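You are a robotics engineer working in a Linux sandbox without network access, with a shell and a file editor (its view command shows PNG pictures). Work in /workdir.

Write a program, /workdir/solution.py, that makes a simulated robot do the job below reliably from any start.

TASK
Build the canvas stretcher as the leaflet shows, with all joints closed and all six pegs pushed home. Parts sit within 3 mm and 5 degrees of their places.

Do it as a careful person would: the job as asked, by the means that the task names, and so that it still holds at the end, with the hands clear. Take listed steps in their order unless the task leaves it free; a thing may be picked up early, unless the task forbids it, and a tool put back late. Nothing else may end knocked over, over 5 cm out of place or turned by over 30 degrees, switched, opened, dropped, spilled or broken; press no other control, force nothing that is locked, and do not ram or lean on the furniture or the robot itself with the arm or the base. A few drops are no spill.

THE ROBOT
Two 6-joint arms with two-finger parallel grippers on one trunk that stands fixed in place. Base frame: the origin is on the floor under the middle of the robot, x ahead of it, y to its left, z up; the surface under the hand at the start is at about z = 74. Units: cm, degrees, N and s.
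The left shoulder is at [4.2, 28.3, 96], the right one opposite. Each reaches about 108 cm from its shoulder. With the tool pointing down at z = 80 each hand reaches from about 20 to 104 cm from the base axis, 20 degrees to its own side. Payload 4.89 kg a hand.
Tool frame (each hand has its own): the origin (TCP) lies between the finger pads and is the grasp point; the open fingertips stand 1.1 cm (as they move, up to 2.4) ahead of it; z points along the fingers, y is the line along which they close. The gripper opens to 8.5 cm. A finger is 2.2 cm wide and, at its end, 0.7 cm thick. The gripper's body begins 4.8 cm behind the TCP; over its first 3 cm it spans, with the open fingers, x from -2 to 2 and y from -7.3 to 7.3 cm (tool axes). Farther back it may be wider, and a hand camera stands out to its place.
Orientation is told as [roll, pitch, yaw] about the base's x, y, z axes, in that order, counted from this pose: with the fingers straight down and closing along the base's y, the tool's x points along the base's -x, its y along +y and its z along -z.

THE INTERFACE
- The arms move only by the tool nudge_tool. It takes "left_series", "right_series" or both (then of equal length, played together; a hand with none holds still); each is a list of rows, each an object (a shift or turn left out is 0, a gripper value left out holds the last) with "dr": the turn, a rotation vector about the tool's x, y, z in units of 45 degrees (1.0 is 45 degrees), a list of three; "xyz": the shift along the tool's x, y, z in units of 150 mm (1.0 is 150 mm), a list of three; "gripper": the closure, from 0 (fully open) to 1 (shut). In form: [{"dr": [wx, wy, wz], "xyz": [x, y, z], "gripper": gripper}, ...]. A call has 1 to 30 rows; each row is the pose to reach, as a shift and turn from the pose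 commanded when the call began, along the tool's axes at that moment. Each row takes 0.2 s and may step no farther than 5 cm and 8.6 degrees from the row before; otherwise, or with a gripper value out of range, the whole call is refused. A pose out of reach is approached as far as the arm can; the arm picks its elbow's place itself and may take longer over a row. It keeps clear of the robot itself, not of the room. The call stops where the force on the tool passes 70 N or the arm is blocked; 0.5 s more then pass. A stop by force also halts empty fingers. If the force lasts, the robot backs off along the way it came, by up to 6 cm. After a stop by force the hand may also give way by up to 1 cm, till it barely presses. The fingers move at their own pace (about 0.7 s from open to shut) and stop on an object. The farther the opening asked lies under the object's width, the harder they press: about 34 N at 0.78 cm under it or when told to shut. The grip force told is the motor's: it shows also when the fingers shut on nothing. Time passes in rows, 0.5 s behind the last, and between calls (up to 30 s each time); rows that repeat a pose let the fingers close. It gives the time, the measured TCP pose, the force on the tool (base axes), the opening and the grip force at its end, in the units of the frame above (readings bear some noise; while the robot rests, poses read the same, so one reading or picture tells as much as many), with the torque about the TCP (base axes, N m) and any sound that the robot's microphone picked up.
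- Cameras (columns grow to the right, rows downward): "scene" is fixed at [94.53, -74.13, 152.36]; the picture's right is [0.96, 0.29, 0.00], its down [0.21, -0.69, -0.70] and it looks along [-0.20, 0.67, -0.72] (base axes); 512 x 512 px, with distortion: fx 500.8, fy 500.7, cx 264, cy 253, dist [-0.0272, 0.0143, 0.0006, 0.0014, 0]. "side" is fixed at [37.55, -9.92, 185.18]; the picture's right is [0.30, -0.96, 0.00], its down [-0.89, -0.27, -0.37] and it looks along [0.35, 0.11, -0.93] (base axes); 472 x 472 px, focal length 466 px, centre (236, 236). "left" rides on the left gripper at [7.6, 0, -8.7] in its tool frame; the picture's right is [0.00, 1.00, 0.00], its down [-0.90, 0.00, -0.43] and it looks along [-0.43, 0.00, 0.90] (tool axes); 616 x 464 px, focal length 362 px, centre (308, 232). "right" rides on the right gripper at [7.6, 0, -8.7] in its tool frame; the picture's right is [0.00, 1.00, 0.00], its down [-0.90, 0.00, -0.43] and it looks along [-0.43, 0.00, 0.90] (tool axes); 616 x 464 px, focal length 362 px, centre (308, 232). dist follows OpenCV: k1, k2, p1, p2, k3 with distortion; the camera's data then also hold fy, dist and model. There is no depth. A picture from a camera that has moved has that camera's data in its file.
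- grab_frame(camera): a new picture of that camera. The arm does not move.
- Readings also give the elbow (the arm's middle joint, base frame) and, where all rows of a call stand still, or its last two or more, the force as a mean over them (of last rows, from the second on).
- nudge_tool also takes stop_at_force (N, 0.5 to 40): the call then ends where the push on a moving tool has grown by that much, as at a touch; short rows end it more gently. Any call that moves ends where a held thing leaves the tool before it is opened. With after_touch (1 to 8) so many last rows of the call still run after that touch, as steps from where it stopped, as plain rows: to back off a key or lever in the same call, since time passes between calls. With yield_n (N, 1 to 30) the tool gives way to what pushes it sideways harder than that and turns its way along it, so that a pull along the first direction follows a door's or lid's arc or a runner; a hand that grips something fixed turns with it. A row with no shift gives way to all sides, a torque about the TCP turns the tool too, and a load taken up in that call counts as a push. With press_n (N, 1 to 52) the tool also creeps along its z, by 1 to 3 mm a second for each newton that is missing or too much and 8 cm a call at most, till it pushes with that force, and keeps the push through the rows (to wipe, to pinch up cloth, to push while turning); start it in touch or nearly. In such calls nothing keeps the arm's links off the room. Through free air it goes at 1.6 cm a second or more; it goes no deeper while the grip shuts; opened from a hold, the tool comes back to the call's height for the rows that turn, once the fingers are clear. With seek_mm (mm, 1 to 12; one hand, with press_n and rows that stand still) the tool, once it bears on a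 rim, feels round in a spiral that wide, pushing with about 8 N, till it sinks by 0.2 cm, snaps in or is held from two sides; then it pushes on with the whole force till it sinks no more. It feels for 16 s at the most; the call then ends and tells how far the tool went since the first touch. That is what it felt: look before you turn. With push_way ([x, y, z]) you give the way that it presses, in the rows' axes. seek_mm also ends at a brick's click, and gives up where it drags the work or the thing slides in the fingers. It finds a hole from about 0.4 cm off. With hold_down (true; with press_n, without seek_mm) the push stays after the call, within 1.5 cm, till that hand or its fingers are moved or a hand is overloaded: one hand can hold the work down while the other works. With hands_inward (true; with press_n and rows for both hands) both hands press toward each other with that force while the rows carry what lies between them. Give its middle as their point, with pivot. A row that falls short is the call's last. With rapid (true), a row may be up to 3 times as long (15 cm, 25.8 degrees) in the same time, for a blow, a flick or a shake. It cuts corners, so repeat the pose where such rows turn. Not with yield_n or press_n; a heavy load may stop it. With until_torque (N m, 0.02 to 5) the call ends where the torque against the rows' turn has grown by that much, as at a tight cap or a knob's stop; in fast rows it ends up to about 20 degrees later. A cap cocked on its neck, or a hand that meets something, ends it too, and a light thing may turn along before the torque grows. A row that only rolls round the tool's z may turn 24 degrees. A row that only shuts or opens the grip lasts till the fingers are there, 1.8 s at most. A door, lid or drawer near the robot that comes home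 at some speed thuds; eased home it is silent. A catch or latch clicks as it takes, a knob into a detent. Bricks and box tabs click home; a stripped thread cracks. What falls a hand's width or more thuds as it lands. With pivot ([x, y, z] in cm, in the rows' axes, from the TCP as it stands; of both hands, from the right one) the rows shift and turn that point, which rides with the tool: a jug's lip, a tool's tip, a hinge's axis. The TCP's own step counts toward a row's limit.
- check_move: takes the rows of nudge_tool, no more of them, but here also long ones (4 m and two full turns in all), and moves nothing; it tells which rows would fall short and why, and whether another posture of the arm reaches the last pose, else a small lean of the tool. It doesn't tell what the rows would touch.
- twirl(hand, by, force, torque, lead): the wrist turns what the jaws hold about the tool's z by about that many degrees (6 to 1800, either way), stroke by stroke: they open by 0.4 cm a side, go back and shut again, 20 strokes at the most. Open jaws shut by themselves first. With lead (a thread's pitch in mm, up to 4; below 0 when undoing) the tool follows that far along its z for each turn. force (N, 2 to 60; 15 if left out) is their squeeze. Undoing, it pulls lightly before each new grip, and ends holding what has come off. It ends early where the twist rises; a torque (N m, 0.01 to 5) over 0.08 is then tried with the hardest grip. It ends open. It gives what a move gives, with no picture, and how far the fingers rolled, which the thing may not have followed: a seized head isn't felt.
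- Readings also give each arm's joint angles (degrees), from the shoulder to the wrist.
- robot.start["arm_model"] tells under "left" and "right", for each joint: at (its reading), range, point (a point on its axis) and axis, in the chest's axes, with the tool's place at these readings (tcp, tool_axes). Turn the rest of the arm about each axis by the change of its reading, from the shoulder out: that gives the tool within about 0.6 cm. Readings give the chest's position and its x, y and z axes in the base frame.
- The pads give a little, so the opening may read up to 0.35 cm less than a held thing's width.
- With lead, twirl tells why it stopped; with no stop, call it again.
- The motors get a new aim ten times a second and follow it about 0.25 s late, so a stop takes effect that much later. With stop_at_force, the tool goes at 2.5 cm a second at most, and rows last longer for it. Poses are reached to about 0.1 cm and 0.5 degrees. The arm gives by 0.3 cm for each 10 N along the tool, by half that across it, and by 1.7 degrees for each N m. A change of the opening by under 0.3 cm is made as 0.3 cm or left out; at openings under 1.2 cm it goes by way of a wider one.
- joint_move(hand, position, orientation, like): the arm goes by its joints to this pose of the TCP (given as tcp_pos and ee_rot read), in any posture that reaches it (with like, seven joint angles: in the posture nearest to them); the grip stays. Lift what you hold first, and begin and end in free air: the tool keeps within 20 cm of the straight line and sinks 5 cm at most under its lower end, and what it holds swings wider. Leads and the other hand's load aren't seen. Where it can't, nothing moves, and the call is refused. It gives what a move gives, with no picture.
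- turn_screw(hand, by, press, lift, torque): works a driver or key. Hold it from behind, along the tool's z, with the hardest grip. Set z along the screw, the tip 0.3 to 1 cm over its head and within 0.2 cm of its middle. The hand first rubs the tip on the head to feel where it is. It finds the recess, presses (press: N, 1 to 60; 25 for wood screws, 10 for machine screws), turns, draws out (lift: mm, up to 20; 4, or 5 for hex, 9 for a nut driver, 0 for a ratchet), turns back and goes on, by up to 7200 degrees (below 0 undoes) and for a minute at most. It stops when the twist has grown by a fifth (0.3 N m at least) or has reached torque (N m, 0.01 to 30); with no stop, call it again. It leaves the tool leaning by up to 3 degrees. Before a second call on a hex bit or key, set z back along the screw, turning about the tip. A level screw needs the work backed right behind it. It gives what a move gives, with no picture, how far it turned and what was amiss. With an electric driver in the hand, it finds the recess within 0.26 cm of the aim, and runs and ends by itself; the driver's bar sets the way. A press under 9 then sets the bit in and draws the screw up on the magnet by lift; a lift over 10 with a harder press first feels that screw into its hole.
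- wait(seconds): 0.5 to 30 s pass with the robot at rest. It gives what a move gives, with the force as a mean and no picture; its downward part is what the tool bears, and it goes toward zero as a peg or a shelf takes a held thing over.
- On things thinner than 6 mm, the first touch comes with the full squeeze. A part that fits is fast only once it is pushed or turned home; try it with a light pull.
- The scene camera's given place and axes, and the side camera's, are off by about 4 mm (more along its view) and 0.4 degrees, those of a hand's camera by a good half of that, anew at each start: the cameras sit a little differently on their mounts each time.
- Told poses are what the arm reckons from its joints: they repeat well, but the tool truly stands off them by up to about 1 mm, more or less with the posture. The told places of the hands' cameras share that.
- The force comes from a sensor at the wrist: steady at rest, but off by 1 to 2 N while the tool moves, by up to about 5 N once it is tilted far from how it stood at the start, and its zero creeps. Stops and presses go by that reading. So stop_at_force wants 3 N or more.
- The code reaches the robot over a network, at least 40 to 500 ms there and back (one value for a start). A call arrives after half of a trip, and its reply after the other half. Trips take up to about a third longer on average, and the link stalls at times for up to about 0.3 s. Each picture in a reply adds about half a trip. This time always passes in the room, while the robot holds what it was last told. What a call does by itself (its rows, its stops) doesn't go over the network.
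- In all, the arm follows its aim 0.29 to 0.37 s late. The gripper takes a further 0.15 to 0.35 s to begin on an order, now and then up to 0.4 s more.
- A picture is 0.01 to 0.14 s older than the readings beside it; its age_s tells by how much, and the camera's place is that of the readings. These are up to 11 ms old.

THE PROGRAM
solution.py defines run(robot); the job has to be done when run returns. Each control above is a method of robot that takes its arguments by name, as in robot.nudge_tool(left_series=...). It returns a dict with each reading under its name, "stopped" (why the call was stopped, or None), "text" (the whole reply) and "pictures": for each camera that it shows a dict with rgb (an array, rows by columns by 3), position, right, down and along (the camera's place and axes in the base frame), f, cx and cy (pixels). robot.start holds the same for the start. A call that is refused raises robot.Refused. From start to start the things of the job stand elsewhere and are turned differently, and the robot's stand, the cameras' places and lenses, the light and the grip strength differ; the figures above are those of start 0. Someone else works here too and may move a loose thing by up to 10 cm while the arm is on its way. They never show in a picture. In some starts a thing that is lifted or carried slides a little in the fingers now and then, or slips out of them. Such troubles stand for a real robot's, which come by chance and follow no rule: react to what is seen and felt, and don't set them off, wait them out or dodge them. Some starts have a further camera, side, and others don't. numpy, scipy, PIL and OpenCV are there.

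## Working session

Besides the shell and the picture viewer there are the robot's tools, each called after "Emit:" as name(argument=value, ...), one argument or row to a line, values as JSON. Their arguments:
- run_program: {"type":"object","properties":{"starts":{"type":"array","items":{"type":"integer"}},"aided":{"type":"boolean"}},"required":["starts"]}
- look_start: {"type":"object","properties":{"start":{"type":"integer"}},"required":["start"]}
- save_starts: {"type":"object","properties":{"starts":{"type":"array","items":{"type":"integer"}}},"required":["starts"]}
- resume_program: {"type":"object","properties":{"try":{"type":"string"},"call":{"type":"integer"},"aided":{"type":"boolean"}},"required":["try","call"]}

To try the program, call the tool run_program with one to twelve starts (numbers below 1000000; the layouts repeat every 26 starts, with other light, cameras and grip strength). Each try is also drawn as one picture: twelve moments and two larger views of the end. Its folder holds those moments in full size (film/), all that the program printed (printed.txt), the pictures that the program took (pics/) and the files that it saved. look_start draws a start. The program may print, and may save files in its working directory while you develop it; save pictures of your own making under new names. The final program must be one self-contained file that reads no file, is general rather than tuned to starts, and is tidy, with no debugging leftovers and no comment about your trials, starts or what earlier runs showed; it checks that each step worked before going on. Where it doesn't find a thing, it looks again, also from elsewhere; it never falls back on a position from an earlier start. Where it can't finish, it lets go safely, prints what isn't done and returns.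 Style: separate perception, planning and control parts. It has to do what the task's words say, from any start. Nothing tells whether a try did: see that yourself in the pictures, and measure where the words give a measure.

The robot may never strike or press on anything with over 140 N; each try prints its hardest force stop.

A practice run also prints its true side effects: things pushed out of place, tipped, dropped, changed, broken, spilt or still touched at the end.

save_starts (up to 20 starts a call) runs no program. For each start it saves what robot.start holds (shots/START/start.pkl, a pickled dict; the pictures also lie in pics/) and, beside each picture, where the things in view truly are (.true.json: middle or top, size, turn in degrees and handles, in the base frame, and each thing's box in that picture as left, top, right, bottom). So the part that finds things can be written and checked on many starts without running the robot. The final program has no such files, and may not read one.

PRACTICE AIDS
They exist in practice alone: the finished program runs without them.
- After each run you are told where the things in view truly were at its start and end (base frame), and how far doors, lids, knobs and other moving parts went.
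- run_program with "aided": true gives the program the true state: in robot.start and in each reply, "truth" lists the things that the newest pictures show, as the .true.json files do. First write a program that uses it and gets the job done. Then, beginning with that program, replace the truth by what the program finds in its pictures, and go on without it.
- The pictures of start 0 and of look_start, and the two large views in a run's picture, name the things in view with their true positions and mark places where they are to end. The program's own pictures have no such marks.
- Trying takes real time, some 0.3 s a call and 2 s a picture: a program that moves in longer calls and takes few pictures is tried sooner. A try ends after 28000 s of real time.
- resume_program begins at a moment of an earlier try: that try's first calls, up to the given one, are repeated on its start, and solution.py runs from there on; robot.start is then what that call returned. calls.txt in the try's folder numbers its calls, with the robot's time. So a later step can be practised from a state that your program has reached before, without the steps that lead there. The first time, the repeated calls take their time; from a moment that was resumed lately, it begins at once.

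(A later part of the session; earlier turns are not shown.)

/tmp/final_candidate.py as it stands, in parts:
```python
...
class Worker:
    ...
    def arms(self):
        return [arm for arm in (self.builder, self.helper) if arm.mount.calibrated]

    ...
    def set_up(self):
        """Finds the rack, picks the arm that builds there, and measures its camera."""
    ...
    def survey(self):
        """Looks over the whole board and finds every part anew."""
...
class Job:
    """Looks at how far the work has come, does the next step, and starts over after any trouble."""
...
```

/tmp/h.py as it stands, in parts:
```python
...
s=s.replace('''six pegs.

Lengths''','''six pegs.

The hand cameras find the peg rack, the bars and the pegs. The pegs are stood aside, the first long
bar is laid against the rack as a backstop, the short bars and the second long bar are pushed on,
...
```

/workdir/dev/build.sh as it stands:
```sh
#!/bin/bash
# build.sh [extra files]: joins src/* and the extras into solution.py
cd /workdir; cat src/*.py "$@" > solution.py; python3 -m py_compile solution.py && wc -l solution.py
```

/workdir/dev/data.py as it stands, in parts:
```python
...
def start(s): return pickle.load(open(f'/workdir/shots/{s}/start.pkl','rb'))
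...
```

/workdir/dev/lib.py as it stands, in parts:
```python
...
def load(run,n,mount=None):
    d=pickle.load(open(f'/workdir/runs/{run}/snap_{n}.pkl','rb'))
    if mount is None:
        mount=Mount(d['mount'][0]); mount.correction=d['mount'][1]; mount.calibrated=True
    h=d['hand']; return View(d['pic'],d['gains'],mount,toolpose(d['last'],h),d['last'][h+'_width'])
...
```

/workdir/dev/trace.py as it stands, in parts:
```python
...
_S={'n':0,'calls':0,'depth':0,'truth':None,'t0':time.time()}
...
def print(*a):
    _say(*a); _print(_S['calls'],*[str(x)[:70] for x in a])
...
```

View /workdir/view/a.png

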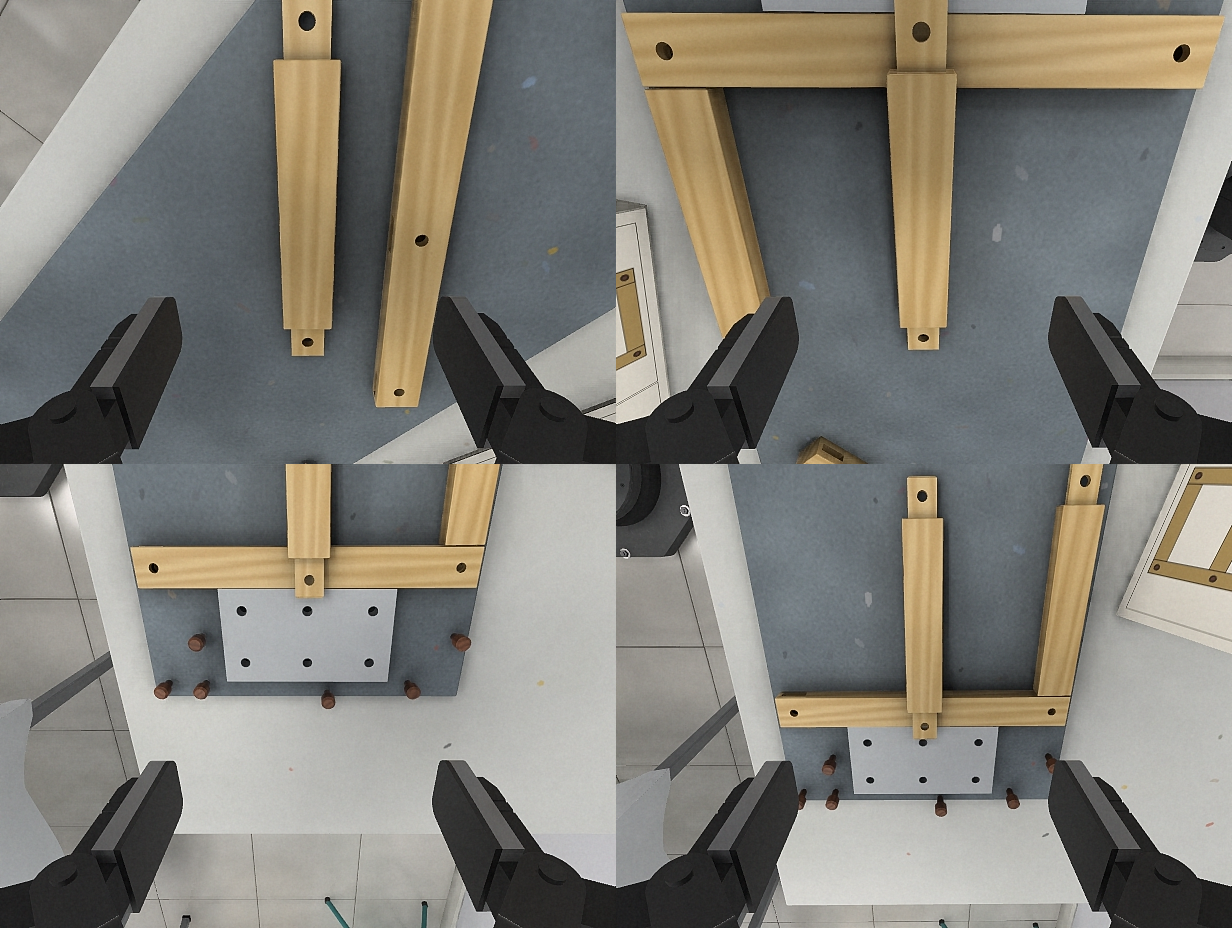

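```bash
cd /workdir; cat dev/res.py; cat dev/lib.py; ls dev; cat src/25_search.py
```

```text
class _Resumed:
    def __init__(s,robot,start): s._r=robot; s.start=start; s.Refused=robot.Refused
    def __getattr__(s,k): return getattr(s._r,k)
def resumed(robot,run,n,seed):
    SH={s.name:s for s in (LONG,SHORT,RACK,PEG)}
    start=pickle.load(open(f'/workdir/shots/{seed}/start.pkl','rb'))
    job=Job(_Resumed(robot,start)); w=job.worker; _S['w']=w
    w.station.readings=robot.wait(seconds=0.5)
    for arm in w.station.arms.values(): arm.aim=arm.pose
    for run,k in ([("018_start19",k) for k in (51,)] if seed==19 else [])+[(run,k) for k in range(1,n+1)]:
        d=pickle.load(open(f'/workdir/runs/{run}/snap_{k}.pkl','rb')); arm=w.station.arms[d['hand']]
        arm.mount.told,arm.mount.correction=d['mount']; arm.mount.calibrated=not np.allclose(d['mount'][1],np.eye(4))
    T=[Thing(SH[a],b) for a,b in d['things']]; w.scene=Scene(T[0]); w.planner=Planner(w.scene)
    w.scene.bars=[t for t in T if t.shape in (LONG,SHORT)]; w.scene.pegs=[t for t in T if t.shape is PEG]
    w.builder,w.helper=sorted(w.station.arms.values(),key=lambda a:np.linalg.norm(a.reach.base-T[0].middle))
    w.set_up=lambda:None
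    return job
import glob,sys,pickle
sys.path.insert(0,'/workdir/dev')
exec(''.join(open(f).read() for f in sorted(glob.glob('/workdir/src/*.py'))))
np.set_printoptions(precision=3,suppress=True,linewidth=200)
import base as _b, data
def toolpose(st,h): return make_pose(st[h+'_tcp_pos'],_b.rot(*st[h+'_ee_rot']))
def draw(view,things,others=(),scale=2,reach=0.1):
    im=np.clip(view.rgb,0,255).astype(np.uint8); im[view.open==0]=im[view.open==0]//2+np.array([0,40,0],np.uint8)
    im=cv2.resize(im,None,fx=scale,fy=scale,interpolation=cv2.INTER_CUBIC)
    for t in things:
        o=[x for x in list(things)+list(others) if x is not t]
        sets=[peg_outline(view,t,o)] if t.shape is PEG else [box_outline(view,t,o),hole_outline(view,t,o)]
        for _,px,_ in sets:
            for p in px: cv2.circle(im,tuple(np.round(((p+0.5)*scale-0.5)*16).astype(int).tolist()),16,(255,0,255),-1,cv2.LINE_AA,4)
    return im
def show(ims,cols=2,name='a'):
    ims=list(ims)
    while len(ims)%cols: ims.append(ims[0]*0)
    cv2.imwrite(f'/workdir/view/{name}.png',np.vstack([np.hstack(ims[i:i+cols]) for i in range(0,len(ims),cols)])[:,:,::-1])
def load(run,n,mount=None):
    d=pickle.load(open(f'/workdir/runs/{run}/snap_{n}.pkl','rb'))
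    if mount is None:
        mount=Mount(d['mount'][0]); mount.correction=d['mount'][1]; mount.calibrated=True
    h=d['hand']; return View(d['pic'],d['gains'],mount,toolpose(d['last'],h),d['last'][h+'_width'])
def fmt(t):
    p=t.pose; return f"[{p[0,3]:.3f} {p[1,3]:.3f} {p[2,3]:.3f} yaw {heading(p[:3,0]):.2f} pitch {np.degrees(np.arcsin(p[2,0])):.2f} roll {np.degrees(np.arcsin(p[2,1])):.2f}]"
def resid(v,t,others=()):
    pts,nr,fd,w,n=match_edges(v,t,list(others),0.2)
    W=carry(t.pose,pts); r=np.sum((fd-v.project(W))*nr,1)*v.depth(W)/362
    g={}
    for p,x,ww in zip(pts,r,w):
        if ww>1.2: k='hole%d'%round(p[0]/10)
        elif abs(p[0])>14.99 or abs(abs(p[0])-8.7)<.005 or abs(abs(p[0])-11.75)<.005: k='end%.1f%s'%(p[0],'T' if p[2]>0 else 'B')
        else: k='y%.1f%s'%(p[1],'T' if p[2]>0 else 'B')
        g.setdefault(k,[]).append(x)
    return ' '.join(f'{k}:{np.median(x):.3f}({len(x)})' for k,x in sorted(g.items()) if len(x)>2)
SH={s.name:s for s in (LONG,SHORT,RACK,PEG)}
def snap(run,n): return pickle.load(open(f'/workdir/runs/{run}/snap_{n}.pkl','rb'))
def things(run,n): return [Thing(SH[a],b) for a,b in snap(run,n)['things']]
def scene_of(run,n):
    T=things(run,n); s=Scene(T[0]); s.bars=[t for t in T if t.shape in (LONG,SHORT)]; s.pegs=[t for t in T if t.shape is PEG]; return s
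def terr(t,truth):
    c=[x for x in truth or () if t.shape.name.split()[0] in x['name']]
    if not c: return ''
    x=min(c,key=lambda x:np.linalg.norm(np.subtract(x['centre'],t.middle))); return f"err {np.round(t.middle-x['centre'],2)} tilt {x['tilt']}"
def survey_views(run,last):
    """views of the survey that ended with snap `last` (no calibration in between)"""
    ns=list(range(last-9,last+1)); d={'left':[],'right':[]}
    for n in ns: d[snap(run,n)['hand']].append(load(run,n))
    return d,[x for n in ns for x in snap(run,n)['truth'] or ()]
base.py
build.sh
data.py
dry.py
e1.py
e2.py
e3.py
e4.py
e5.py
e6.py
e7.py
ed.py
lg.sh
lib.py
mont.py
ortho.py
pv.py
res.py
sv.py
t1.py
t10.py
t11.py
t2.py
t3.py
t4.py
t5.py
t6.py
t7.py
t8.py
t9.py
test_core.py
trace.py
why.py
x.py


# ======================================================================================
# Perception: searching the pictures for rack, bars and pegs
# ======================================================================================

class Plan:
    """A level grid of cells, for maps made from pictures."""

    def __init__(self, frame, x_range, y_range, cell):
        self.frame, self.cell = frame, cell
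        x, y = np.meshgrid(np.arange(*x_range, cell), np.arange(*y_range, cell))
        self.points = carry(frame, np.stack([x, y, np.zeros_like(x)], -1))

    def draw(self, view, image, height):
        """The image as it lies on a level plane, and which cells the view shows."""
        points = self.points * (1, 1, 0) + height * UP
        pixels = view.project(points)
        return view.sample(image, pixels), view.shows(pixels) & (view.depth(points) > 5)

    def stencil(self, radius, yaw):
        """The cells round a middle one, in the axes of a thing turned by yaw against the grid."""
        steps = np.arange(-int(radius / self.cell), int(radius / self.cell) + 1) * self.cell
        x, y = np.meshgrid(steps, steps)
        return np.stack([x, y, np.zeros_like(x)], -1) @ turn(UP, yaw)

    def pose_at(self, index, height, yaw):
        x, y, _ = self.points.reshape(-1, 3)[index]
        return flat_pose(x, y, height, heading(self.frame[:3, 0]) + yaw)


def correlate(image, kernel):
    return cv2.filter2D(image.astype(np.float32), -1, kernel.astype(np.float32), borderType=cv2.BORDER_CONSTANT)


def find_rack(view):
    """The best match in a view for a light plate with six holes on a dark ground, and its score."""
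    plan = Plan(np.eye(4), (0, 115), (-105, 105), 0.45)
    light, shown = plan.draw(view, np.log(view.channels["light"] + 8), RACK_Z)
    best = (-1.0, None)
    for yaw in range(0, 180, 6):
        x, y, _ = np.moveaxis(plan.stencil(11.5, yaw), -1, 0)
        outside = np.maximum(np.abs(x) - 8.0, np.abs(y) - 4.5)
        to_hole = np.min([np.hypot(x - hole[0], y - hole[1]) for hole in RACK.holes], axis=0)
        plate, holes = (outside < -0.4) & (to_hole > 1.0), to_hole < 0.45
        ground = (outside > 0.9) & (outside < 2.2)
        mean = correlate(light, plate / plate.sum())
        spread = np.sqrt(np.maximum(correlate(light ** 2, plate / plate.sum()) - mean ** 2, 0))
        score = np.minimum(mean - correlate(light, ground / ground.sum()),
                           1.5 * (mean - correlate(light, holes / holes.sum()))) - 2 * spread
        score[correlate(shown, plate / plate.sum()) < 0.97] = -1
        index = int(np.argmax(score))
        if score.flat[index] > best[0]:
            best = (float(score.flat[index]), Thing(RACK, plan.pose_at(index, RACK_Z, yaw)))
    return best


def track_rack(rack, views, others):
    """The rack fitted anew, searched for nearby if it is no longer where it was."""
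    views = sorted(views, key=lambda view: np.linalg.norm(view.pose[:3, 3] - rack.middle))[:3]
    fits = [fit_thing(rack, views, others, reaches=COARSE)]
    for score, found in map(find_rack, views) if fits[0][1] < 0.5 else ():
        if score > 0.15 and np.linalg.norm(found.middle - rack.middle) < 15:
            fits.append(fit_thing(Thing(RACK, facing(found, rack.pose[:3, 0])), views, reaches=COARSE))
    best, share, _ = max(fits, key=lambda fit: fit[1])
    return laid_flat(best) if share > 0.3 else rack


def toward_board(rack, view):
    """The rack's pose with its y pointing along the dark board."""
    def darkness(pose):
        pixels = view.project(carry(pose, [(x, y, -1.7) for x in range(-12, 13, 2) for y in range(9, 20)]))
        shown = view.shows(pixels)
        return -np.median(view.sample(view.channels["light"], pixels[shown])) if shown.any() else -255.0
    return max((rack.pose, rack.pose @ flat_pose(0, 0, 0, 180)), key=darkness)


def vote(plan, views, masks, height, blind=None):
    """For each cell, the share of the views showing it whose mask is set there, and their number."""
    total, count = np.zeros(plan.points.shape[:2]), np.zeros(plan.points.shape[:2])
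    for i, (view, mask) in enumerate(zip(views, masks)):
        values, shown = plan.draw(view, mask, height)
        if blind is not None:
            shown &= plan.draw(view, blind[i], height)[0] < 0.5
        total += values * shown
        count += shown
    return total / np.maximum(count, 1), count


def dark_spots(view):
    """How much darker each pixel is than the wood round it."""
    light = np.log(view.channels["light"] + 8)
    return np.clip(cv2.morphologyEx(light, cv2.MORPH_BLACKHAT, np.ones((13, 13), np.uint8)), 0, 0.7)


def find_bars(views, board):
    """Rough places of the two long and three short bars, each with a score near 1 for a clear find."""
    plan = Plan(board.pose, (-36, 36), (-64, 64), 0.3)
    top = BOARD_Z + BAR_THICK - 0.2
    share, count = vote(plan, views, [v.wood for v in views], top, [v.brown for v in views])
    wood = np.where(count > 0, np.clip(4 * share - 2.6, -1, 1), 0)
    dark, _ = vote(plan, views, [dark_spots(v) for v in views], top)
    allowed = board.distance(plan.points) < 9.0
    bars = []
    for shape, number in ((LONG, 2), (SHORT, 3)):
        kernels = []
        for yaw in range(0, 180, 3):
            cells = plan.stencil(16.5, yaw)
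            away = shape.distance(cells)
            inside, border = away < -0.1, (away > 0.3) & (away < 1.1)
            holes = np.min([np.linalg.norm(cells[..., :2] - h[:2], axis=-1) for h in shape.holes], axis=0) < 0.4
            kernels.append((yaw, inside / inside.sum(), border / border.sum(), holes / holes.sum()))
        for _ in range(number):
            best = (-np.inf, None)
            for yaw, inside, border, holes in kernels:
                score = (correlate(wood, inside) - 0.5 * correlate(wood > 0, border)
                         + 0.4 * correlate(dark * (wood != 0), holes))
                index = int(np.argmax(np.where(allowed, score, -np.inf)))
                if score.flat[index] > best[0]:
                    best = (float(score.flat[index]), Thing(shape, plan.pose_at(index, BAR_Z, yaw)))
            bars.append(best)
            wood[best[1].distance(plan.points * (1, 1, 0) + BAR_Z * UP) < 0.25] = 0
    return bars


def laid_flat(thing):
    """The rack or a bar as it would lie flat on the board."""
    height = RACK_Z if thing.shape is RACK else BAR_Z
    return Thing(thing.shape, flat_pose(*thing.middle[:2], height, heading(thing.pose[:3, 0])))


def fit_loose_bar(bar, views, others, board):
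    """Fits a bar as lying flat, unless it is seen to lean over the board's edge or to lie on something."""
    flat = fit_thing(laid_flat(bar), views, others, ON_LEVEL, COARSE)
    x, y, _ = np.abs(carry(inverse(board.pose), flat[0].middle))
    at_edge = x > BOARD_WIDTH / 2 - 1.0 or y > BOARD_LENGTH / 2 - 1.0
    if flat[1] > (0.9 if at_edge else 0.75):
        return flat
    twists = ([(0, 0, -0.3, roll, 0, 0) for roll in (-20, 20)] + [(0, 0, -BOARD_THICK, 0, 0, 0)] if at_edge
              else [(0, 0, 1.0, 0, pitch, 0) for pitch in (-5, 5)] + [(0, 0, BAR_THICK, 0, 0, 0)])
    starts = [bar.pose] + [laid_flat(bar).pose @ from_twist(np.array(twist)) for twist in twists]
    fits = [fit_thing(Thing(bar.shape, start), views, others, ANY_POSE, COARSE) for start in starts]
    for fit in sorted(fits, key=lambda fit: -fit[1]):
        twist = to_twist(inverse(laid_flat(fit[0]).pose) @ fit[0].pose)
        askew = abs(twist[2]) > 0.3 or abs(twist[3]) > 8 or abs(twist[4]) > 1.5
        sunk = carry(fit[0].pose, bar.shape.corners)[:, 2].min() < (TABLE_Z if at_edge else BOARD_Z) - 0.5
        if not sunk and fit[1] > flat[1] + (0.1 if at_edge else 0.2):
            return fit if askew else flat
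    return flat


PEG_SLICES = [PEG_HEAD_RINGS[::4], np.r_[circle(SHANK_RADIUS, 1.6, 8), circle(SHANK_RADIUS, 0.9, 8)],
              np.r_[circle(SHANK_RADIUS, 0.9, 8), circle(SHANK_RADIUS, 0.3, 8), circle(0.24, 0.0, 8)]]


class Patch:
    """The part of a view round one peg-coloured spot."""

    def __init__(self, view, point, solids, pegs):
        self.view = view
        half = int(3.4 * view.focal[0] / view.depth(point))
        self.corner = np.round(view.project(point)).astype(int) - half
        pixels = np.stack(np.meshgrid(*[np.arange(2 * half + 1)] * 2), -1) + self.corner
        self.usable = view.shows(pixels)
        self.behind = np.full(self.usable.shape, np.inf)
        for thing in solids:
            if thing.distance(point) < 6:
                entry = thing.ray_entry(view.pose[:3, 3], view.rays(pixels))
                self.behind = np.minimum(self.behind, entry.reshape(self.usable.shape))
        for peg in pegs:
            if np.linalg.norm(peg.middle - point) < 9:
                self.usable &= ~ndimage.binary_dilation(self.render(peg.pose), iterations=2)
        labels, _ = ndimage.label((view.sample(view.brown, pixels) > 0.5) & self.usable)
        near = labels[np.linalg.norm(pixels - self.corner - half, axis=-1) < 0.25 * half]
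        self.spot = np.isin(labels, near[near > 0])

    def render(self, pose):
        picture = np.zeros(self.usable.shape, bool)
        for rings in PEG_SLICES:
            points, layer = carry(pose, rings), np.zeros(self.usable.shape, np.uint8)
            pixels = np.clip(16 * (self.view.project(points) - self.corner), -1e5, 1e5).astype(np.int32)
            cv2.fillConvexPoly(layer, cv2.convexHull(pixels), 1, shift=4)
            picture |= (layer > 0) & (self.behind > self.view.depth(points.mean(0)) - 0.35)
        return picture & self.usable

    def compare(self, pose):
        """The overlap of a peg at this pose with the spot, and the level shift that centres it."""
        picture = self.render(pose)
        if not picture.any():
            return 0.0, np.zeros(3)
        middles = [np.argwhere(mask).mean(0)[::-1] + self.corner for mask in (self.spot, picture)]
        seen, drawn = self.view.on_plane(middles, carry(pose, (0, 0, 2.0))[2])
        return self.overlap(picture), seen - drawn

    def overlap(self, picture):
        return (picture & self.spot).sum() / max((picture | self.spot).sum(), 1)

    def cover(self, pose, shifts, taken):
        """For each level shift of a peg, how much of the spot it adds to `taken`, less what it gets wrong."""
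        gain = np.where(taken | ~self.usable, 0.0, np.where(self.spot, 1.0, -1.5))
        middle = carry(pose, (0, 0, 2.0))
        offsets = self.view.project(middle + shifts) - self.view.project(middle)
        scores = correlate(gain, self.render(pose)) / self.spot.sum()
        return self.view.sample(scores, offsets + len(gain) // 2, cv2.BORDER_CONSTANT)


def peg_guesses(point, solids):
    """The ways a peg may rest near a place: on its tip, on its head, on its side, or in a hole."""
    floors = {round(top_at(point + 0.9 * level(yaw), solids), 1) for yaw in range(0, 360, 60)}
    for floor in floors:
        place = point * (1, 1, 0) + floor * UP
        yield peg_pose(place + (PEG_LENGTH - PEG_HEAD / 2) * UP, UP)
        yield peg_pose(place + PEG_HEAD / 2 * UP, -UP)
        for yaw in range(0, 360, 20):
            yield peg_pose(place + PEG_RADIUS * UP + 0.4 * level(yaw), level(yaw))
    for hole in (hole for thing in solids if thing.shape in (RACK, LONG) for hole in thing.holes):
        if np.linalg.norm((hole - point)[:2]) < 1.2:
            for proud in (0.0, 0.5, 1.0):
                yield peg_pose(hole + (proud + PEG_HEAD / 2) * UP, UP)


def match_pair(patches, guesses):
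    """The two pegs that together best match a spot, and their overlap with it."""
    shifts = Plan(np.eye(4), (-2.4, 2.5), (-2.4, 2.5), 0.12).points.reshape(-1, 3)

    def ranked(taken):
        scores = [sum(patch.cover(pose, shifts, mask) for patch, mask in zip(patches, taken)) for pose in guesses]
        order = np.argsort([-score.max() for score in scores])
        return [shifted(guesses[i], shifts[np.argmax(scores[i])]) for i in order]

    def beside(pose):
        others = ranked([patch.render(pose) for patch in patches])
        apart = (p for p in others if np.linalg.norm(Thing(PEG, p).head - Thing(PEG, pose).head) > 1.1)
        return next(apart, others[0])

    def overlap(pair):
        return float(np.mean([patch.overlap(patch.render(pair[0]) | patch.render(pair[1])) for patch in patches]))

    seconds = [beside(first) for first in ranked([np.zeros_like(patch.spot) for patch in patches])[:4]]
    pair = max(((beside(second), second) for second in seconds), key=overlap)
    return overlap(pair), [Thing(PEG, pose) for pose in pair]


def match_pegs(point, views, solids, pegs):
    """The resting peg, or two that touch, that best match the peg-coloured spot at a point, and the overlap."""
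    views = [v for v in views if v.unhidden(point[None], solids)[0]]
    patches = [Patch(v, point, solids, pegs) for v in sorted(views, key=lambda v: v.depth(point))[:4]]
    patches = [patch for patch in patches if patch.spot.sum() > 12]
    guesses, best = list(peg_guesses(point, solids)), (0.0, [])
    for pose in guesses if patches else ():
        for _ in range(2):
            pose = shifted(pose, np.median([patch.compare(pose)[1] for patch in patches], axis=0))
        overlap = float(np.mean([patch.compare(pose)[0] for patch in patches]))
        if overlap > best[0]:
            best = (overlap, [Thing(PEG, pose)])
    if 0 < best[0] < 0.65 and np.median([p.render(best[1][0].pose).sum() / p.spot.sum() for p in patches]) < 0.75:
        pair = match_pair(patches, guesses)
        best = pair if pair[0] > best[0] + 0.12 else best
    return best


def fit_peg(peg, views, others):
    """Fits a peg as it was guessed to rest, unless two or more pictures show it leaning."""
    lying = abs(peg.pose[2, 2]) < 0.5
    spread = (2.0, 0.003, 2.0, 0.01, 20.0, 0.01) if lying else (2.0, 2.0, 0.003, 0.01, 0.01, 0.01)
    resting = fit_thing(peg, views, others, spread, (0.3, 0.15, 0.1))
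    if len(views) < 2 or resting[1] > 0.85:
        return resting
    free = fit_thing(resting[0], views, others, (1.0, 1.0, 1.0, 20.0, 20.0, 0.01), (0.4, 0.3, 0.15, 0.1))
    return free if free[1] > resting[1] + 0.1 else resting


def fit_held_peg(peg, view):
    """Fits a peg between the finger pads: shifted along them, and turned only where that is clearly seen."""
    axis, closing = peg.pose[:3, 2], view.tool[:3, 1]
    side = unit(np.cross(closing, axis))
    start = Thing(PEG, make_pose(peg.pose[:3, 3], np.c_[side, np.cross(axis, side), axis]))
    kept, turned = (fit_thing(start, [view], (), (0.3, 0.05, 0.05, 0.01, freedom, 0.01))[0] for freedom in (0.01, 5.0))
    return turned if difference(start.pose, turned.pose)[1] > 3.0 else kept


def find_pegs(views, board, solids):
    """Up to six pegs, from the places where the views agree on peg colour."""
    plan = Plan(board.pose, (-30, 32), (-64, 60), 0.25)
    seeds = []
    for height in np.arange(TABLE_Z + 0.6, RACK_Z + 2.5, 0.55):
        share, count = vote(plan, views, [v.brown for v in views], height)
        strength = cv2.GaussianBlur(share * count / (count + 0.5), (0, 0), 1.8)
        for row, column in np.argwhere((strength == ndimage.maximum_filter(strength, 7)) & (strength > 0.3)):
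            seeds.append((strength[row, column], plan.points[row, column] * (1, 1, 0) + height * UP))
    found, tried = [], []
    for _, seed in sorted(seeds, key=lambda seed: -seed[0]):
        pegs = [peg for _, peg in found]
        if len(tried) < 14 and all(np.linalg.norm((seed - place)[:2]) > 1.2 for place in tried):
            tried.append(seed)
            overlap, matched = match_pegs(seed, views, solids, pegs)
            found += [(overlap, peg) for peg in matched
                      if overlap > 0.45 and all(np.linalg.norm(peg.head - other.head) > 1.0 for other in pegs)]
    return [peg for _, peg in sorted(found, key=lambda pair: -pair[0])[:6]]
```

```bash
cd /workdir; cat > solution.py <<'E'
def run(robot):
    print(robot.start["time"], robot.start["right_tcp_pos"], robot.start["right_ee_rot"], robot.start["right_width"])
    r = robot.grab_frame(camera="scene")
    for t in r["truth"]:
        if "bar" in t["name"]: print(t["name"], t["centre"], t.get("tilt"))
E
```

```text
(no output)
```

Emit:
resume_program(
  try="039_start5012",
  call=312,
  aided=true,
)

```text
start 5012: the program ran to its end; ended at 565 s after 1 calls; force stops 0; side effects: none; picture: runs/040_start5012/film.png
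truly, at the start (base frame, cm): long stretcher bar middle [79.0, -25.0, 75.8], turned -90.0 degrees; short stretcher bar middle [63.4, 15.2, 75.8], turned 93.0 degrees; short stretcher bar middle [78.7, 38.7, 75.8], turned 89.0 degrees; short stretcher bar middle [93.5, 33.2, 75.8], turned -37.0 degrees; stretcher peg middle [68.9, -18.1, 76.3], turned -123.0 degrees; stretcher peg middle [78.1, -30.2, 76.3], turned -64.0 degrees; stretcher peg middle [68.3, -14.2, 76.3], turned 130.0 degrees; stretcher peg middle [81.1, -44.4, 76.3], turned 72.0 degrees; stretcher peg middle [69.3, -32.3, 76.3], turned 21.0 degrees; stretcher peg middle [94.4, -33.2, 76.3], turned -108.0 degrees; long stretcher bar middle [86.9, -2.2, 75.8], turned -163.0 degrees; stretcher work board middle [79.0, -1.0, 75.3], turned -90.0 degrees
truly, at the end (base frame, cm): long stretcher bar middle [79.0, -31.8, 75.8], turned -90.0 degrees; short stretcher bar middle [92.2, -21.3, 75.8], turned 91.0 degrees; short stretcher bar middle [78.7, 38.7, 75.8], turned 89.0 degrees; short stretcher bar middle [72.9, 8.5, 75.8], turned -45.0 degrees; stretcher peg middle [68.7, -38.4, 76.3], turned -152.0 degrees; stretcher peg middle [68.5, -43.3, 76.3], turned -79.0 degrees; stretcher peg middle [89.4, -43.3, 76.3], turned 131.0 degrees; stretcher peg middle [81.1, -44.4, 76.3], turned 72.0 degrees; stretcher peg middle [64.7, -43.3, 76.3], turned 22.0 degrees; stretcher peg middle [93.4, -38.3, 76.3], turned -108.0 degrees; long stretcher bar middle [79.0, 12.4, 75.8], turned -135.0 degrees; stretcher work board middle [79.0, -1.0, 75.3], turned -90.0 degrees; stretcher leaflet middle [111.5, -3.5, 87.3], turned -102.0 degrees
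564.7 [72.25, 9.1, 88.16] [0.0, -0.2, -45.1] 8.51
long stretcher bar [79.0, -31.8, 75.8] 0
short stretcher bar [92.2, -21.3, 75.8] 0
short stretcher bar [78.7, 38.7, 75.8] 0
short stretcher bar [72.9, 8.5, 75.8] 0
long stretcher bar [79.0, 12.4, 75.8] 0
```

Emit:
resume_program(
  try="039_start5012",
  call=324,
  aided=true,
)

```text
start 5012: the program ran to its end; ended at 582 s after 1 calls; force stops 0; side effects: stretcher cross is still touched; picture: runs/041_start5012/film.png
truly, at the start (base frame, cm): long stretcher bar middle [79.0, -25.0, 75.8], turned -90.0 degrees; short stretcher bar middle [63.4, 15.2, 75.8], turned 93.0 degrees; short stretcher bar middle [78.7, 38.7, 75.8], turned 89.0 degrees; short stretcher bar middle [93.5, 33.2, 75.8], turned -37.0 degrees; stretcher peg middle [68.9, -18.1, 76.3], turned -123.0 degrees; stretcher peg middle [78.1, -30.2, 76.3], turned -64.0 degrees; stretcher peg middle [68.3, -14.2, 76.3], turned 130.0 degrees; stretcher peg middle [81.1, -44.4, 76.3], turned 72.0 degrees; stretcher peg middle [69.3, -32.3, 76.3], turned 21.0 degrees; stretcher peg middle [94.4, -33.2, 76.3], turned -108.0 degrees; long stretcher bar middle [86.9, -2.2, 75.8], turned -163.0 degrees; stretcher work board middle [79.0, -1.0, 75.3], turned -90.0 degrees
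truly, at the end (base frame, cm): long stretcher bar middle [79.0, -31.8, 75.8], turned -90.0 degrees; short stretcher bar middle [92.2, -21.3, 75.8], turned 91.0 degrees; short stretcher bar middle [78.7, 38.7, 75.8], turned 89.0 degrees; short stretcher bar middle [76.9, 4.5, 75.8], turned -45.0 degrees; stretcher peg middle [68.7, -38.4, 76.3], turned -152.0 degrees; stretcher peg middle [68.5, -43.3, 76.3], turned -79.0 degrees; stretcher peg middle [89.4, -43.3, 76.3], turned 131.0 degrees; stretcher peg middle [81.1, -44.4, 76.3], turned 72.0 degrees; stretcher peg middle [64.7, -43.3, 76.3], turned 22.0 degrees; stretcher peg middle [93.4, -38.3, 76.3], turned -108.0 degrees; long stretcher bar middle [79.0, 12.4, 75.8], turned -135.0 degrees; stretcher work board middle [79.0, -1.0, 75.3], turned -90.0 degrees; stretcher leaflet middle [111.5, -3.5, 87.3], turned -102.0 degrees; easel upright middle [81.2, -1.1, 34.6], turned 180.0 degrees
582.0 [72.88, 8.43, 77.43] [0.0, -0.2, -45.1] 3.4
long stretcher bar [79.0, -31.8, 75.8] 0
short stretcher bar [92.2, -21.3, 75.8] 0
short stretcher bar [78.7, 38.7, 75.8] 0
short stretcher bar [76.9, 4.5, 75.8] 0
long stretcher bar [79.0, 12.4, 75.8] 0
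```

```bash
cd /workdir; cat src/20_view.py; cat > dev/res2.py <<'E'
class _Resumed:
    def __init__(s,robot,start): s._r=robot; s.start=start; s.Refused=robot.Refused
    def __getattr__(s,k): return getattr(s._r,k)
def afresh(robot,seed):
    start=pickle.load(open(f'/workdir/shots/{seed}/start.pkl','rb'))
    job=Job(_Resumed(robot,start)); w=job.worker; _S['w']=w
    w.station.readings=robot.wait(seconds=0.5)
    for arm in w.station.arms.values(): arm.aim=arm.pose
    return job
E
cat > /tmp/x1.py <<'E'
def run(robot):
    job=afresh(robot,5012); w=job.worker
    w.set_up(); w.survey()
E
dev/build.sh dev/trace.py dev/res2.py /tmp/x1.py
```

```text
# ======================================================================================
# Perception: pictures, and models fitted to their edges
# ======================================================================================

def white_balance(rgb):
    """Channel gains that make the bright, nearly grey parts of a picture (table, wall) grey."""
    pixels = cv2.blur(rgb.astype(np.float32), (5, 5)).reshape(-1, 3) + 1
    usable = pixels[pixels.max(1) < 252] if (pixels.max(1) < 252).any() else pixels
    grey = np.median(usable[usable[:, 1] >= np.percentile(usable[:, 1], 65)], axis=0)
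    return (grey[1] / grey).astype(np.float32)


def told_camera_pose(picture):
    left, _, right = np.linalg.svd(np.c_[picture["right"], picture["down"], picture["along"]])
    return make_pose(picture["position"], left @ right)


class View:
    """One picture with its camera. A hand camera comes with its Mount, tool pose and opening."""

    def __init__(self, picture, gains, mount=None, tool=None, opening=None):
        self.rgb = picture["rgb"].astype(np.float32) * gains
        self.told = told_camera_pose(picture) if mount is None else tool @ mount.told
        self.mount, self.tool = mount, tool
        self.focal = np.array([picture["f"], picture.get("fy") or picture["f"]], float)
        self.centre = np.array([picture["cx"], picture["cy"]], float) - 0.5
        self.dist = None if picture.get("dist") is None else np.array(picture["dist"], float)
        self.size = np.array(self.rgb.shape[1::-1])
        red, green, blue = np.moveaxis(self.rgb, 2, 0)
        soft = np.log(cv2.GaussianBlur(self.rgb, (0, 0), 0.7) + 4)
        redness, yellowness = soft[..., 0] - soft[..., 1], soft[..., 1] - soft[..., 2]
        ruddy = redness - 0.5 * np.maximum(yellowness, 0)
        self.channels = {"warm": red - blue, "light": np.ascontiguousarray(green), "ruddy": 100 * ruddy}
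        self.wood = (soft[..., 0] > np.log(30)) & (yellowness > 0.17) & (redness > 0.05) & (redness < 0.8 * yellowness)
        self.brown = (soft[..., 0] > np.log(20)) & (ruddy > 0.09) & ~self.wood
        self.open = np.ones(self.rgb.shape[:2], np.uint8)
        if mount is not None:
            self._mask_fingers(opening)

    @property
    def pose(self):
        return self.told if self.mount is None else self.told @ self.mount.correction

    def _mask_fingers(self, opening):
        for half, y0, y1, z0, z1 in finger_boxes(opening):
            for side in (-1, 1):
                corners = np.array(list(itertools.product((-half, half), (side * y0, side * y1), (z0, z1))))
                pixels = np.clip(self.project(carry(self.tool, corners)), -3000, 3000).astype(np.int32)
                cv2.fillConvexPoly(self.open, cv2.convexHull(pixels), 0)
        margin = 7 if self.mount.calibrated else 25
        self.open = cv2.erode(self.open, np.ones((margin, margin), np.uint8))

    def project(self, points, pose=None):
        pose = self.pose if pose is None else pose
        local = (np.asarray(points, float) - pose[:3, 3]) @ pose[:3, :3]
        flat = local[..., :2] / np.maximum(local[..., 2:], 0.5)
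        if self.dist is not None:
            k1, k2, p1, p2, k3 = self.dist
            x, y = np.moveaxis(np.clip(flat, -1.2, 1.2), -1, 0)
            r2 = x * x + y * y
            gain = 1 + r2 * (k1 + r2 * (k2 + r2 * k3))
            flat = np.stack([x * gain + 2 * p1 * x * y + p2 * (r2 + 2 * x * x),
                             y * gain + 2 * p2 * x * y + p1 * (r2 + 2 * y * y)], -1)
        return flat * self.focal + self.centre

    def rays(self, pixels):
        """Directions through pixels, scaled to unit depth."""
        flat = (np.asarray(pixels, float).reshape(-1, 2) - self.centre) / self.focal
        if self.dist is not None:
            flat = cv2.undistortPoints(flat[:, None], np.eye(3), self.dist)[:, 0]
        return np.c_[flat, np.ones(len(flat))] @ self.pose[:3, :3].T

    def on_plane(self, pixels, height):
        rays, origin = self.rays(pixels), self.pose[:3, 3]
        return origin + rays * ((height - origin[2]) / np.minimum(rays[:, 2], -1e-3))[:, None]

    def depth(self, points):
        return (np.asarray(points, float) - self.pose[:3, 3]) @ self.pose[:3, 2]

    def sample(self, image, pixels, border=cv2.BORDER_REPLICATE):
        pixels = np.asarray(pixels, np.float32)
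        grid = pixels if pixels.ndim == 3 else pixels.reshape(-1, 1, 2)
        if grid.size == 0:
            return np.zeros(pixels.shape[:-1], np.float32)
        values = cv2.remap(image.astype(np.float32, copy=False), grid, None, cv2.INTER_LINEAR, borderMode=border)
        return values.reshape(pixels.shape[:-1] + image.shape[2:])

    def shows(self, pixels):
        """Which pixels are inside the picture and not covered by the fingers."""
        index = np.round(np.clip(pixels, -1, self.size)).astype(int)
        inside = np.all((index >= 1) & (index < self.size - 1), axis=-1)
        index = np.clip(index, 0, self.size - 1)
        return inside & (self.open[index[..., 1], index[..., 0]] > 0)

    def unhidden(self, points, things):
        """Which points are in sight, with none of the things in front of them."""
        origin = self.pose[:3, 3]
        seen = self.shows(self.project(points)) & (self.depth(points) > 2)
        limit = 1 - 0.1 / np.linalg.norm(points - origin, axis=1)
        for thing in things:
            seen &= thing.ray_entry(origin, points - origin) > limit
        return seen


class Mount:
    """Where a hand camera sits: as the robot tells it, and the measured correction to that."""

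    def __init__(self, told):
        self.told = told
        self.correction = np.eye(4)
        self.calibrated = False


def image_normals(view, points, tangents, outwards):
    """Pixels of edge points and the unit normals there that point off the body."""
    pixels = view.project(points)
    along = unit(view.project(points + 0.05 * tangents) - pixels)
    normals = np.c_[along[:, 1], -along[:, 0]]
    sign = np.sum(normals * (view.project(points + 0.05 * outwards) - pixels), axis=1)
    return pixels, normals * np.where(sign < 0, -1, 1)[:, None]


def box_outline(view, thing, others, sharp=False):
    """A bar's outline where no wood lies beside it, or the rim of the rack's top.

    `sharp` leaves out the shaded lower edges and the bevelled tips of tenons.
    """
    points, tangents, first, second = np.moveaxis(thing.shape.edges, 1, 0)
    axes, origin = thing.pose[:3, :3], view.pose[:3, 3]
    sight = unit(carry(inverse(thing.pose), origin) - points)
    a, b = np.sum(sight * first, 1), np.sum(sight * second, 1)
    keep = (points[:, 2] > -1e-6) if thing.shape is RACK else (a > 0) != (b > 0)
    if sharp and thing.shape is not RACK:
        keep &= (np.maximum(first @ axes[2], second @ axes[2]) > 0.5) & (np.abs(tangents @ axes[2]) < 0.7)
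        keep &= (np.abs(points[:, 0]) < TENON_TIP - 0.3) | (thing.shape is LONG)
    outwards = np.where((a > 0)[:, None], first * np.abs(b)[:, None] + second * a[:, None],
                        second * np.abs(a)[:, None] + first * b[:, None])
    if thing.shape is RACK:
        outwards = (first + second) * (1, 1, 0)
    points, world = points[keep], carry(thing.pose, points[keep])
    pixels, normals = image_normals(view, world, tangents[keep] @ axes.T, unit(outwards[keep]) @ axes.T)
    keep = view.unhidden(world, [thing] + others)
    if thing.shape is not RACK:
        for offset in (1.5, 4.0):
            rays = view.rays(pixels + offset * normals)
            for other in [thing] + [o for o in others if o.shape is not RACK]:
                keep &= np.isinf(other.ray_entry(origin, rays))
    return points[keep], pixels[keep], normals[keep]


def hole_outline(view, thing, others):
    """The rims of a thing's holes, with normals that point into the hole."""
    ring = circle(1.0, 0.0, 12)
    points = np.concatenate([hole[:3] + hole[3] * ring for hole in thing.shape.holes])
    radial = np.tile(ring, (len(thing.shape.holes), 1)) @ thing.pose[:3, :3].T
    world = carry(thing.pose, points)
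    pixels, normals = image_normals(view, world, np.cross(thing.pose[:3, 2], radial), -radial)
    keep = view.unhidden(world, [thing] + others)
    return points[keep], pixels[keep], normals[keep]


PEG_HEAD_RINGS = np.r_[circle(0.5, PEG_LENGTH, 48), circle(PEG_RADIUS, PEG_LENGTH - 0.15, 48),
                       circle(PEG_RADIUS, PEG_LENGTH - PEG_HEAD, 48)]
PEG_SHANK_RINGS = np.r_[circle(SHANK_RADIUS, PEG_LENGTH - PEG_HEAD, 48), circle(SHANK_RADIUS, 0.3, 48),
                        circle(0.24, 0.0, 48)]


def peg_hulls(view, pose):
    """The convex outlines of head and shank, each as (model points, pixels), counterclockwise."""
    hulls = []
    for rings in (PEG_HEAD_RINGS, PEG_SHANK_RINGS):
        pixels = view.project(carry(pose, rings))
        order = ConvexHull(pixels, qhull_options="QJ").vertices
        hulls.append((rings[order], pixels[order]))
    return hulls


def peg_outline(view, thing, others):
    """A peg's outline: those of head and shank, less what lies within the other."""
    hulls, rows = peg_hulls(view, thing.pose), []
    for (model, pixels), (_, neighbour) in zip(hulls, hulls[::-1]):
        model, pixels = np.r_[model, model[:1]], np.r_[pixels, pixels[:1]]
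        arc = np.r_[0, np.cumsum(np.linalg.norm(np.diff(pixels, axis=0), axis=1))]
        at = (np.arange(28) + 0.5) * arc[-1] / 28
        index = np.clip(np.searchsorted(arc, at) - 1, 0, len(arc) - 2)
        share = ((at - arc[index]) / np.maximum(arc[index + 1] - arc[index], 1e-9))[:, None]
        points = model[index] * (1 - share) + model[index + 1] * share
        along = unit(pixels[index + 1] - pixels[index])
        normals = np.c_[along[:, 1], -along[:, 0]]
        at = view.project(carry(thing.pose, points))
        clear = np.array([cv2.pointPolygonTest(neighbour.astype(np.float32), tuple(p), True) < -1.0
                          for p in at + 1.5 * normals])
        clear &= view.unhidden(carry(thing.pose, points), others)
        rows.append((points[clear], at[clear], normals[clear]))
    return tuple(np.concatenate(column) for column in zip(*rows))


def find_edges(view, channel, pixels, normals, radius, least):
    """Along each normal, the place where the channel falls most steeply, and whether it is clear."""
    steps = np.arange(-np.ceil(radius) - 2, np.ceil(radius) + 2.01, 0.5)
    lines = pixels[:, None] + steps[None, :, None] * normals[:, None]
    side = normals[:, None, ::-1] * (0.8, -0.8)
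    profile = sum(view.sample(view.channels[channel], lines + k * side) for k in (-1, 0, 1)) / 3
    fall = -2 * ndimage.gaussian_filter1d(profile, 1.6, axis=1, order=1, mode="nearest")
    usable = view.shows(lines) & (np.abs(steps) <= radius)
    peaks = usable & (fall >= np.roll(fall, 1, 1)) & (fall > np.roll(fall, -1, 1)) & (fall > least)
    best = np.argmax(np.where(peaks, fall * (1 - 0.5 * (steps / radius) ** 2), -1), axis=1)
    best = np.clip(best, 1, len(steps) - 2)
    rows = np.arange(len(pixels))
    before, at, after = (fall[rows, best + k] for k in (-1, 0, 1))
    offset = steps[best] + 0.25 * (before - after) / np.minimum(before - 2 * at + after, -1e-6)
    found = pixels + np.clip(offset, -radius - 1, radius + 1)[:, None] * normals
    return found, peaks[rows, best] & view.shows(found + 2 * normals) & view.shows(found - 2 * normals)


def match_edges(view, thing, others, reach):
    """Pairs model edge points with picture edges within `reach` cm.

    Returns model points, normals, matched pixels, weights, and how many points were tried.
    """
    scale = view.focal[0] / max(view.depth(thing.middle), 8.0)
    radius = float(np.clip(reach * scale, 1.5, 40))
    if thing.shape is PEG:
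        sets = [(peg_outline(view, thing, others), "ruddy", radius, 1.5, 1.0)]
    else:
        channel, weight = ("light", 0.5) if thing.shape is RACK else ("warm", 1.0)
        sets = [(box_outline(view, thing, others, reach <= 0.4), channel, radius, 4.0, weight)]
        if reach <= 0.4 and scale > 6:
            sets.append((hole_outline(view, thing, others), "light", min(radius, 0.3 * scale), 6.0, 1.5))
    rows, tried = [(np.zeros((0, 3)), np.zeros((0, 2)), np.zeros((0, 2)), np.zeros(0))], 0
    for (points, pixels, normals), channel, within, least, weight in sets:
        if len(points):
            found, good = find_edges(view, channel, pixels, normals, within, least)
            rows.append((points[good], normals[good], found[good], np.full(good.sum(), weight)))
            tried += np.sum(good | (view.shows(pixels + 4 * normals) & view.shows(pixels - 4 * normals)))
    return (*(np.concatenate(column) for column in zip(*rows)), tried)


def robust_solve(residuals, weights, values, spread, floor, rounds=4):
    """Gauss-Newton with Cauchy weights and a zero-mean prior of the given spread on the values."""
    values = values.copy()
    for _ in range(rounds):
        base = residuals(values)
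        slopes = np.stack([(residuals(values + 1e-3 * e) - base) / 1e-3 for e in np.eye(len(values))], 1)
        scale = max(1.5 * np.median(np.abs(base)), floor)
        weight = weights / (1 + (base / (1.5 * scale)) ** 2) / (3 * scale) ** 2
        normal = slopes.T @ (weight[:, None] * slopes) + np.diag(1 / spread ** 2)
        values -= np.linalg.solve(normal, slopes.T @ (weight * base) + values / spread ** 2)
    return values


ON_LEVEL = np.array([3.0, 3.0, 0.003, 0.01, 0.01, 20.0])
ONLY_ACROSS = np.array([0.003, 3.0, 0.003, 0.01, 0.01, 20.0])
ONLY_SHIFTED = np.array([1.0, 1.0, 0.003, 0.01, 0.01, 0.2])
ANY_POSE = np.array([3.0, 3.0, 1.0, 15.0, 5.0, 20.0])
COARSE, FINE = (1.5, 0.8, 0.4, 0.2, 0.1), (0.4, 0.2, 0.1)


def fit_thing(thing, views, others=(), spread=ON_LEVEL, reaches=FINE, riders=()):
    """Fits a thing's pose to its edges in the views, and to those of things that ride with it.

    `spread` tells how freely it may shift along and turn about its own axes. Returns the fitted
    Thing, the share of its visible edge points that lie on picture edges, and their number.
    """
    start, twist = thing.pose, np.zeros(6)
    others = [o for o in others if o is not thing and o not in riders]
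    members = [(member.shape, inverse(start) @ member.pose) for member in (thing, *riders)]
    hits = tried = 0
    for reach in reaches:
        group = [Thing(shape, start @ from_twist(twist) @ place) for shape, place in members]
        matches = [(view, place, match_edges(view, member, others + [m for m in group if m is not member], reach))
                   for view in views for member, (_, place) in zip(group, members)]
        tried = sum(match[4] for _, _, match in matches)
        weights = np.concatenate([match[3] for _, _, match in matches])
        if len(weights) < 6:
            return group[0], 0.0, 0

        def residuals(values):
            pose = start @ from_twist(values)
            return np.concatenate([np.sum((view.project(carry(pose @ place, points)) - found) * normals, axis=1)
                                   for view, place, (points, normals, found, _, _) in matches])

        twist = robust_solve(residuals, weights, twist, np.asarray(spread, float), 0.25)
        misses = residuals(twist)
        blur = np.clip(np.median(misses), -1, 1) if thing.shape is PEG else 0.0
        hits = int(np.sum(np.abs(misses - blur) < 1.0))
    return Thing(thing.shape, start @ from_twist(twist)), hits / max(tried, 1), hits


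def calibrate_mount(mount, views, target, others):
    """Finds a hand camera's true place from views of one thing that lies flat, under many wrist turns.

    Returns the refitted thing and the middle view's share of edge points that fit.
    """
    start, values = target.pose, np.zeros(12)
    spread = np.r_[[0.2] * 3, [0.3] * 3, 2.0, 2.0, 0.05, 0.05, 0.05, 10.0]
    others = [o for o in others if o is not target]
    shares = [0.0]
    for reach in (1.2, 0.8, 0.6, 0.4, 0.2, 0.1, 0.1):
        mount.correction = from_twist(values[:6])
        target = Thing(target.shape, start @ from_twist(values[6:]))
        matches = [(view, match_edges(view, target, others, reach)) for view in views]
        matches = [(view, match) for view, match in matches if match[4] >= 20]
        if len(matches) < 3 or sum(len(match[3]) for _, match in matches) < 60:
            return target, 0.0

        def errors(v):
            correction, pose = from_twist(v[:6]), start @ from_twist(v[6:])
            return [np.sum((view.project(carry(pose, points), view.told @ correction) - found) * normals, axis=1)
                    for view, (points, normals, found, _, _) in matches]

        weights = np.concatenate([match[3] for _, match in matches])
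        values = robust_solve(lambda v: np.concatenate(errors(v)), weights, values, spread, 0.3)
        shares = [np.sum(np.abs(e) < 1.5) / match[4] for e, (_, match) in zip(errors(values), matches)]
    mount.correction = from_twist(values[:6])
    return Thing(target.shape, start @ from_twist(values[6:])), float(np.median(shares))
2520 solution.py
```

Emit:
save_starts(
  starts=[5012],
)

```text
shots/5012: start.pkl, pics/000_scene.true.json, pics/000_right.true.json, pics/000_left.true.json, pics/000_side.true.json
```

Emit:
resume_program(
  try="039_start5012",
  call=336,
  aided=true,
)

```text
start 5012: the program ran to its end; ended at 717 s after 59 calls; force stops 0; side effects: none; picture: runs/043_start5012/film.png
truly, at the start (base frame, cm): long stretcher bar middle [79.0, -25.0, 75.8], turned -90.0 degrees; short stretcher bar middle [63.4, 15.2, 75.8], turned 93.0 degrees; short stretcher bar middle [78.7, 38.7, 75.8], turned 89.0 degrees; short stretcher bar middle [93.5, 33.2, 75.8], turned -37.0 degrees; stretcher peg middle [68.9, -18.1, 76.3], turned -123.0 degrees; stretcher peg middle [78.1, -30.2, 76.3], turned -64.0 degrees; stretcher peg middle [68.3, -14.2, 76.3], turned 130.0 degrees; stretcher peg middle [81.1, -44.4, 76.3], turned 72.0 degrees; stretcher peg middle [69.3, -32.3, 76.3], turned 21.0 degrees; stretcher peg middle [94.4, -33.2, 76.3], turned -108.0 degrees; long stretcher bar middle [86.9, -2.2, 75.8], turned -163.0 degrees; stretcher work board middle [79.0, -1.0, 75.3], turned -90.0 degrees
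truly, at the end (base frame, cm): long stretcher bar middle [79.0, -31.7, 75.8], turned -90.0 degrees; short stretcher bar middle [92.2, -21.3, 75.8], turned 91.0 degrees; short stretcher bar middle [78.7, 38.7, 75.8], turned 89.0 degrees; short stretcher bar middle [79.0, -22.4, 76.7], turned -89.0 degrees; stretcher peg middle [68.7, -38.4, 76.3], turned -152.0 degrees; stretcher peg middle [68.5, -43.3, 76.3], turned -79.0 degrees; stretcher peg middle [89.4, -43.3, 76.3], turned 131.0 degrees; stretcher peg middle [81.1, -44.4, 76.3], turned 72.0 degrees; stretcher peg middle [64.7, -43.3, 76.3], turned 22.0 degrees; stretcher peg middle [93.4, -38.3, 76.3], turned -108.0 degrees; long stretcher bar middle [79.0, 12.4, 75.8], turned -135.0 degrees
```

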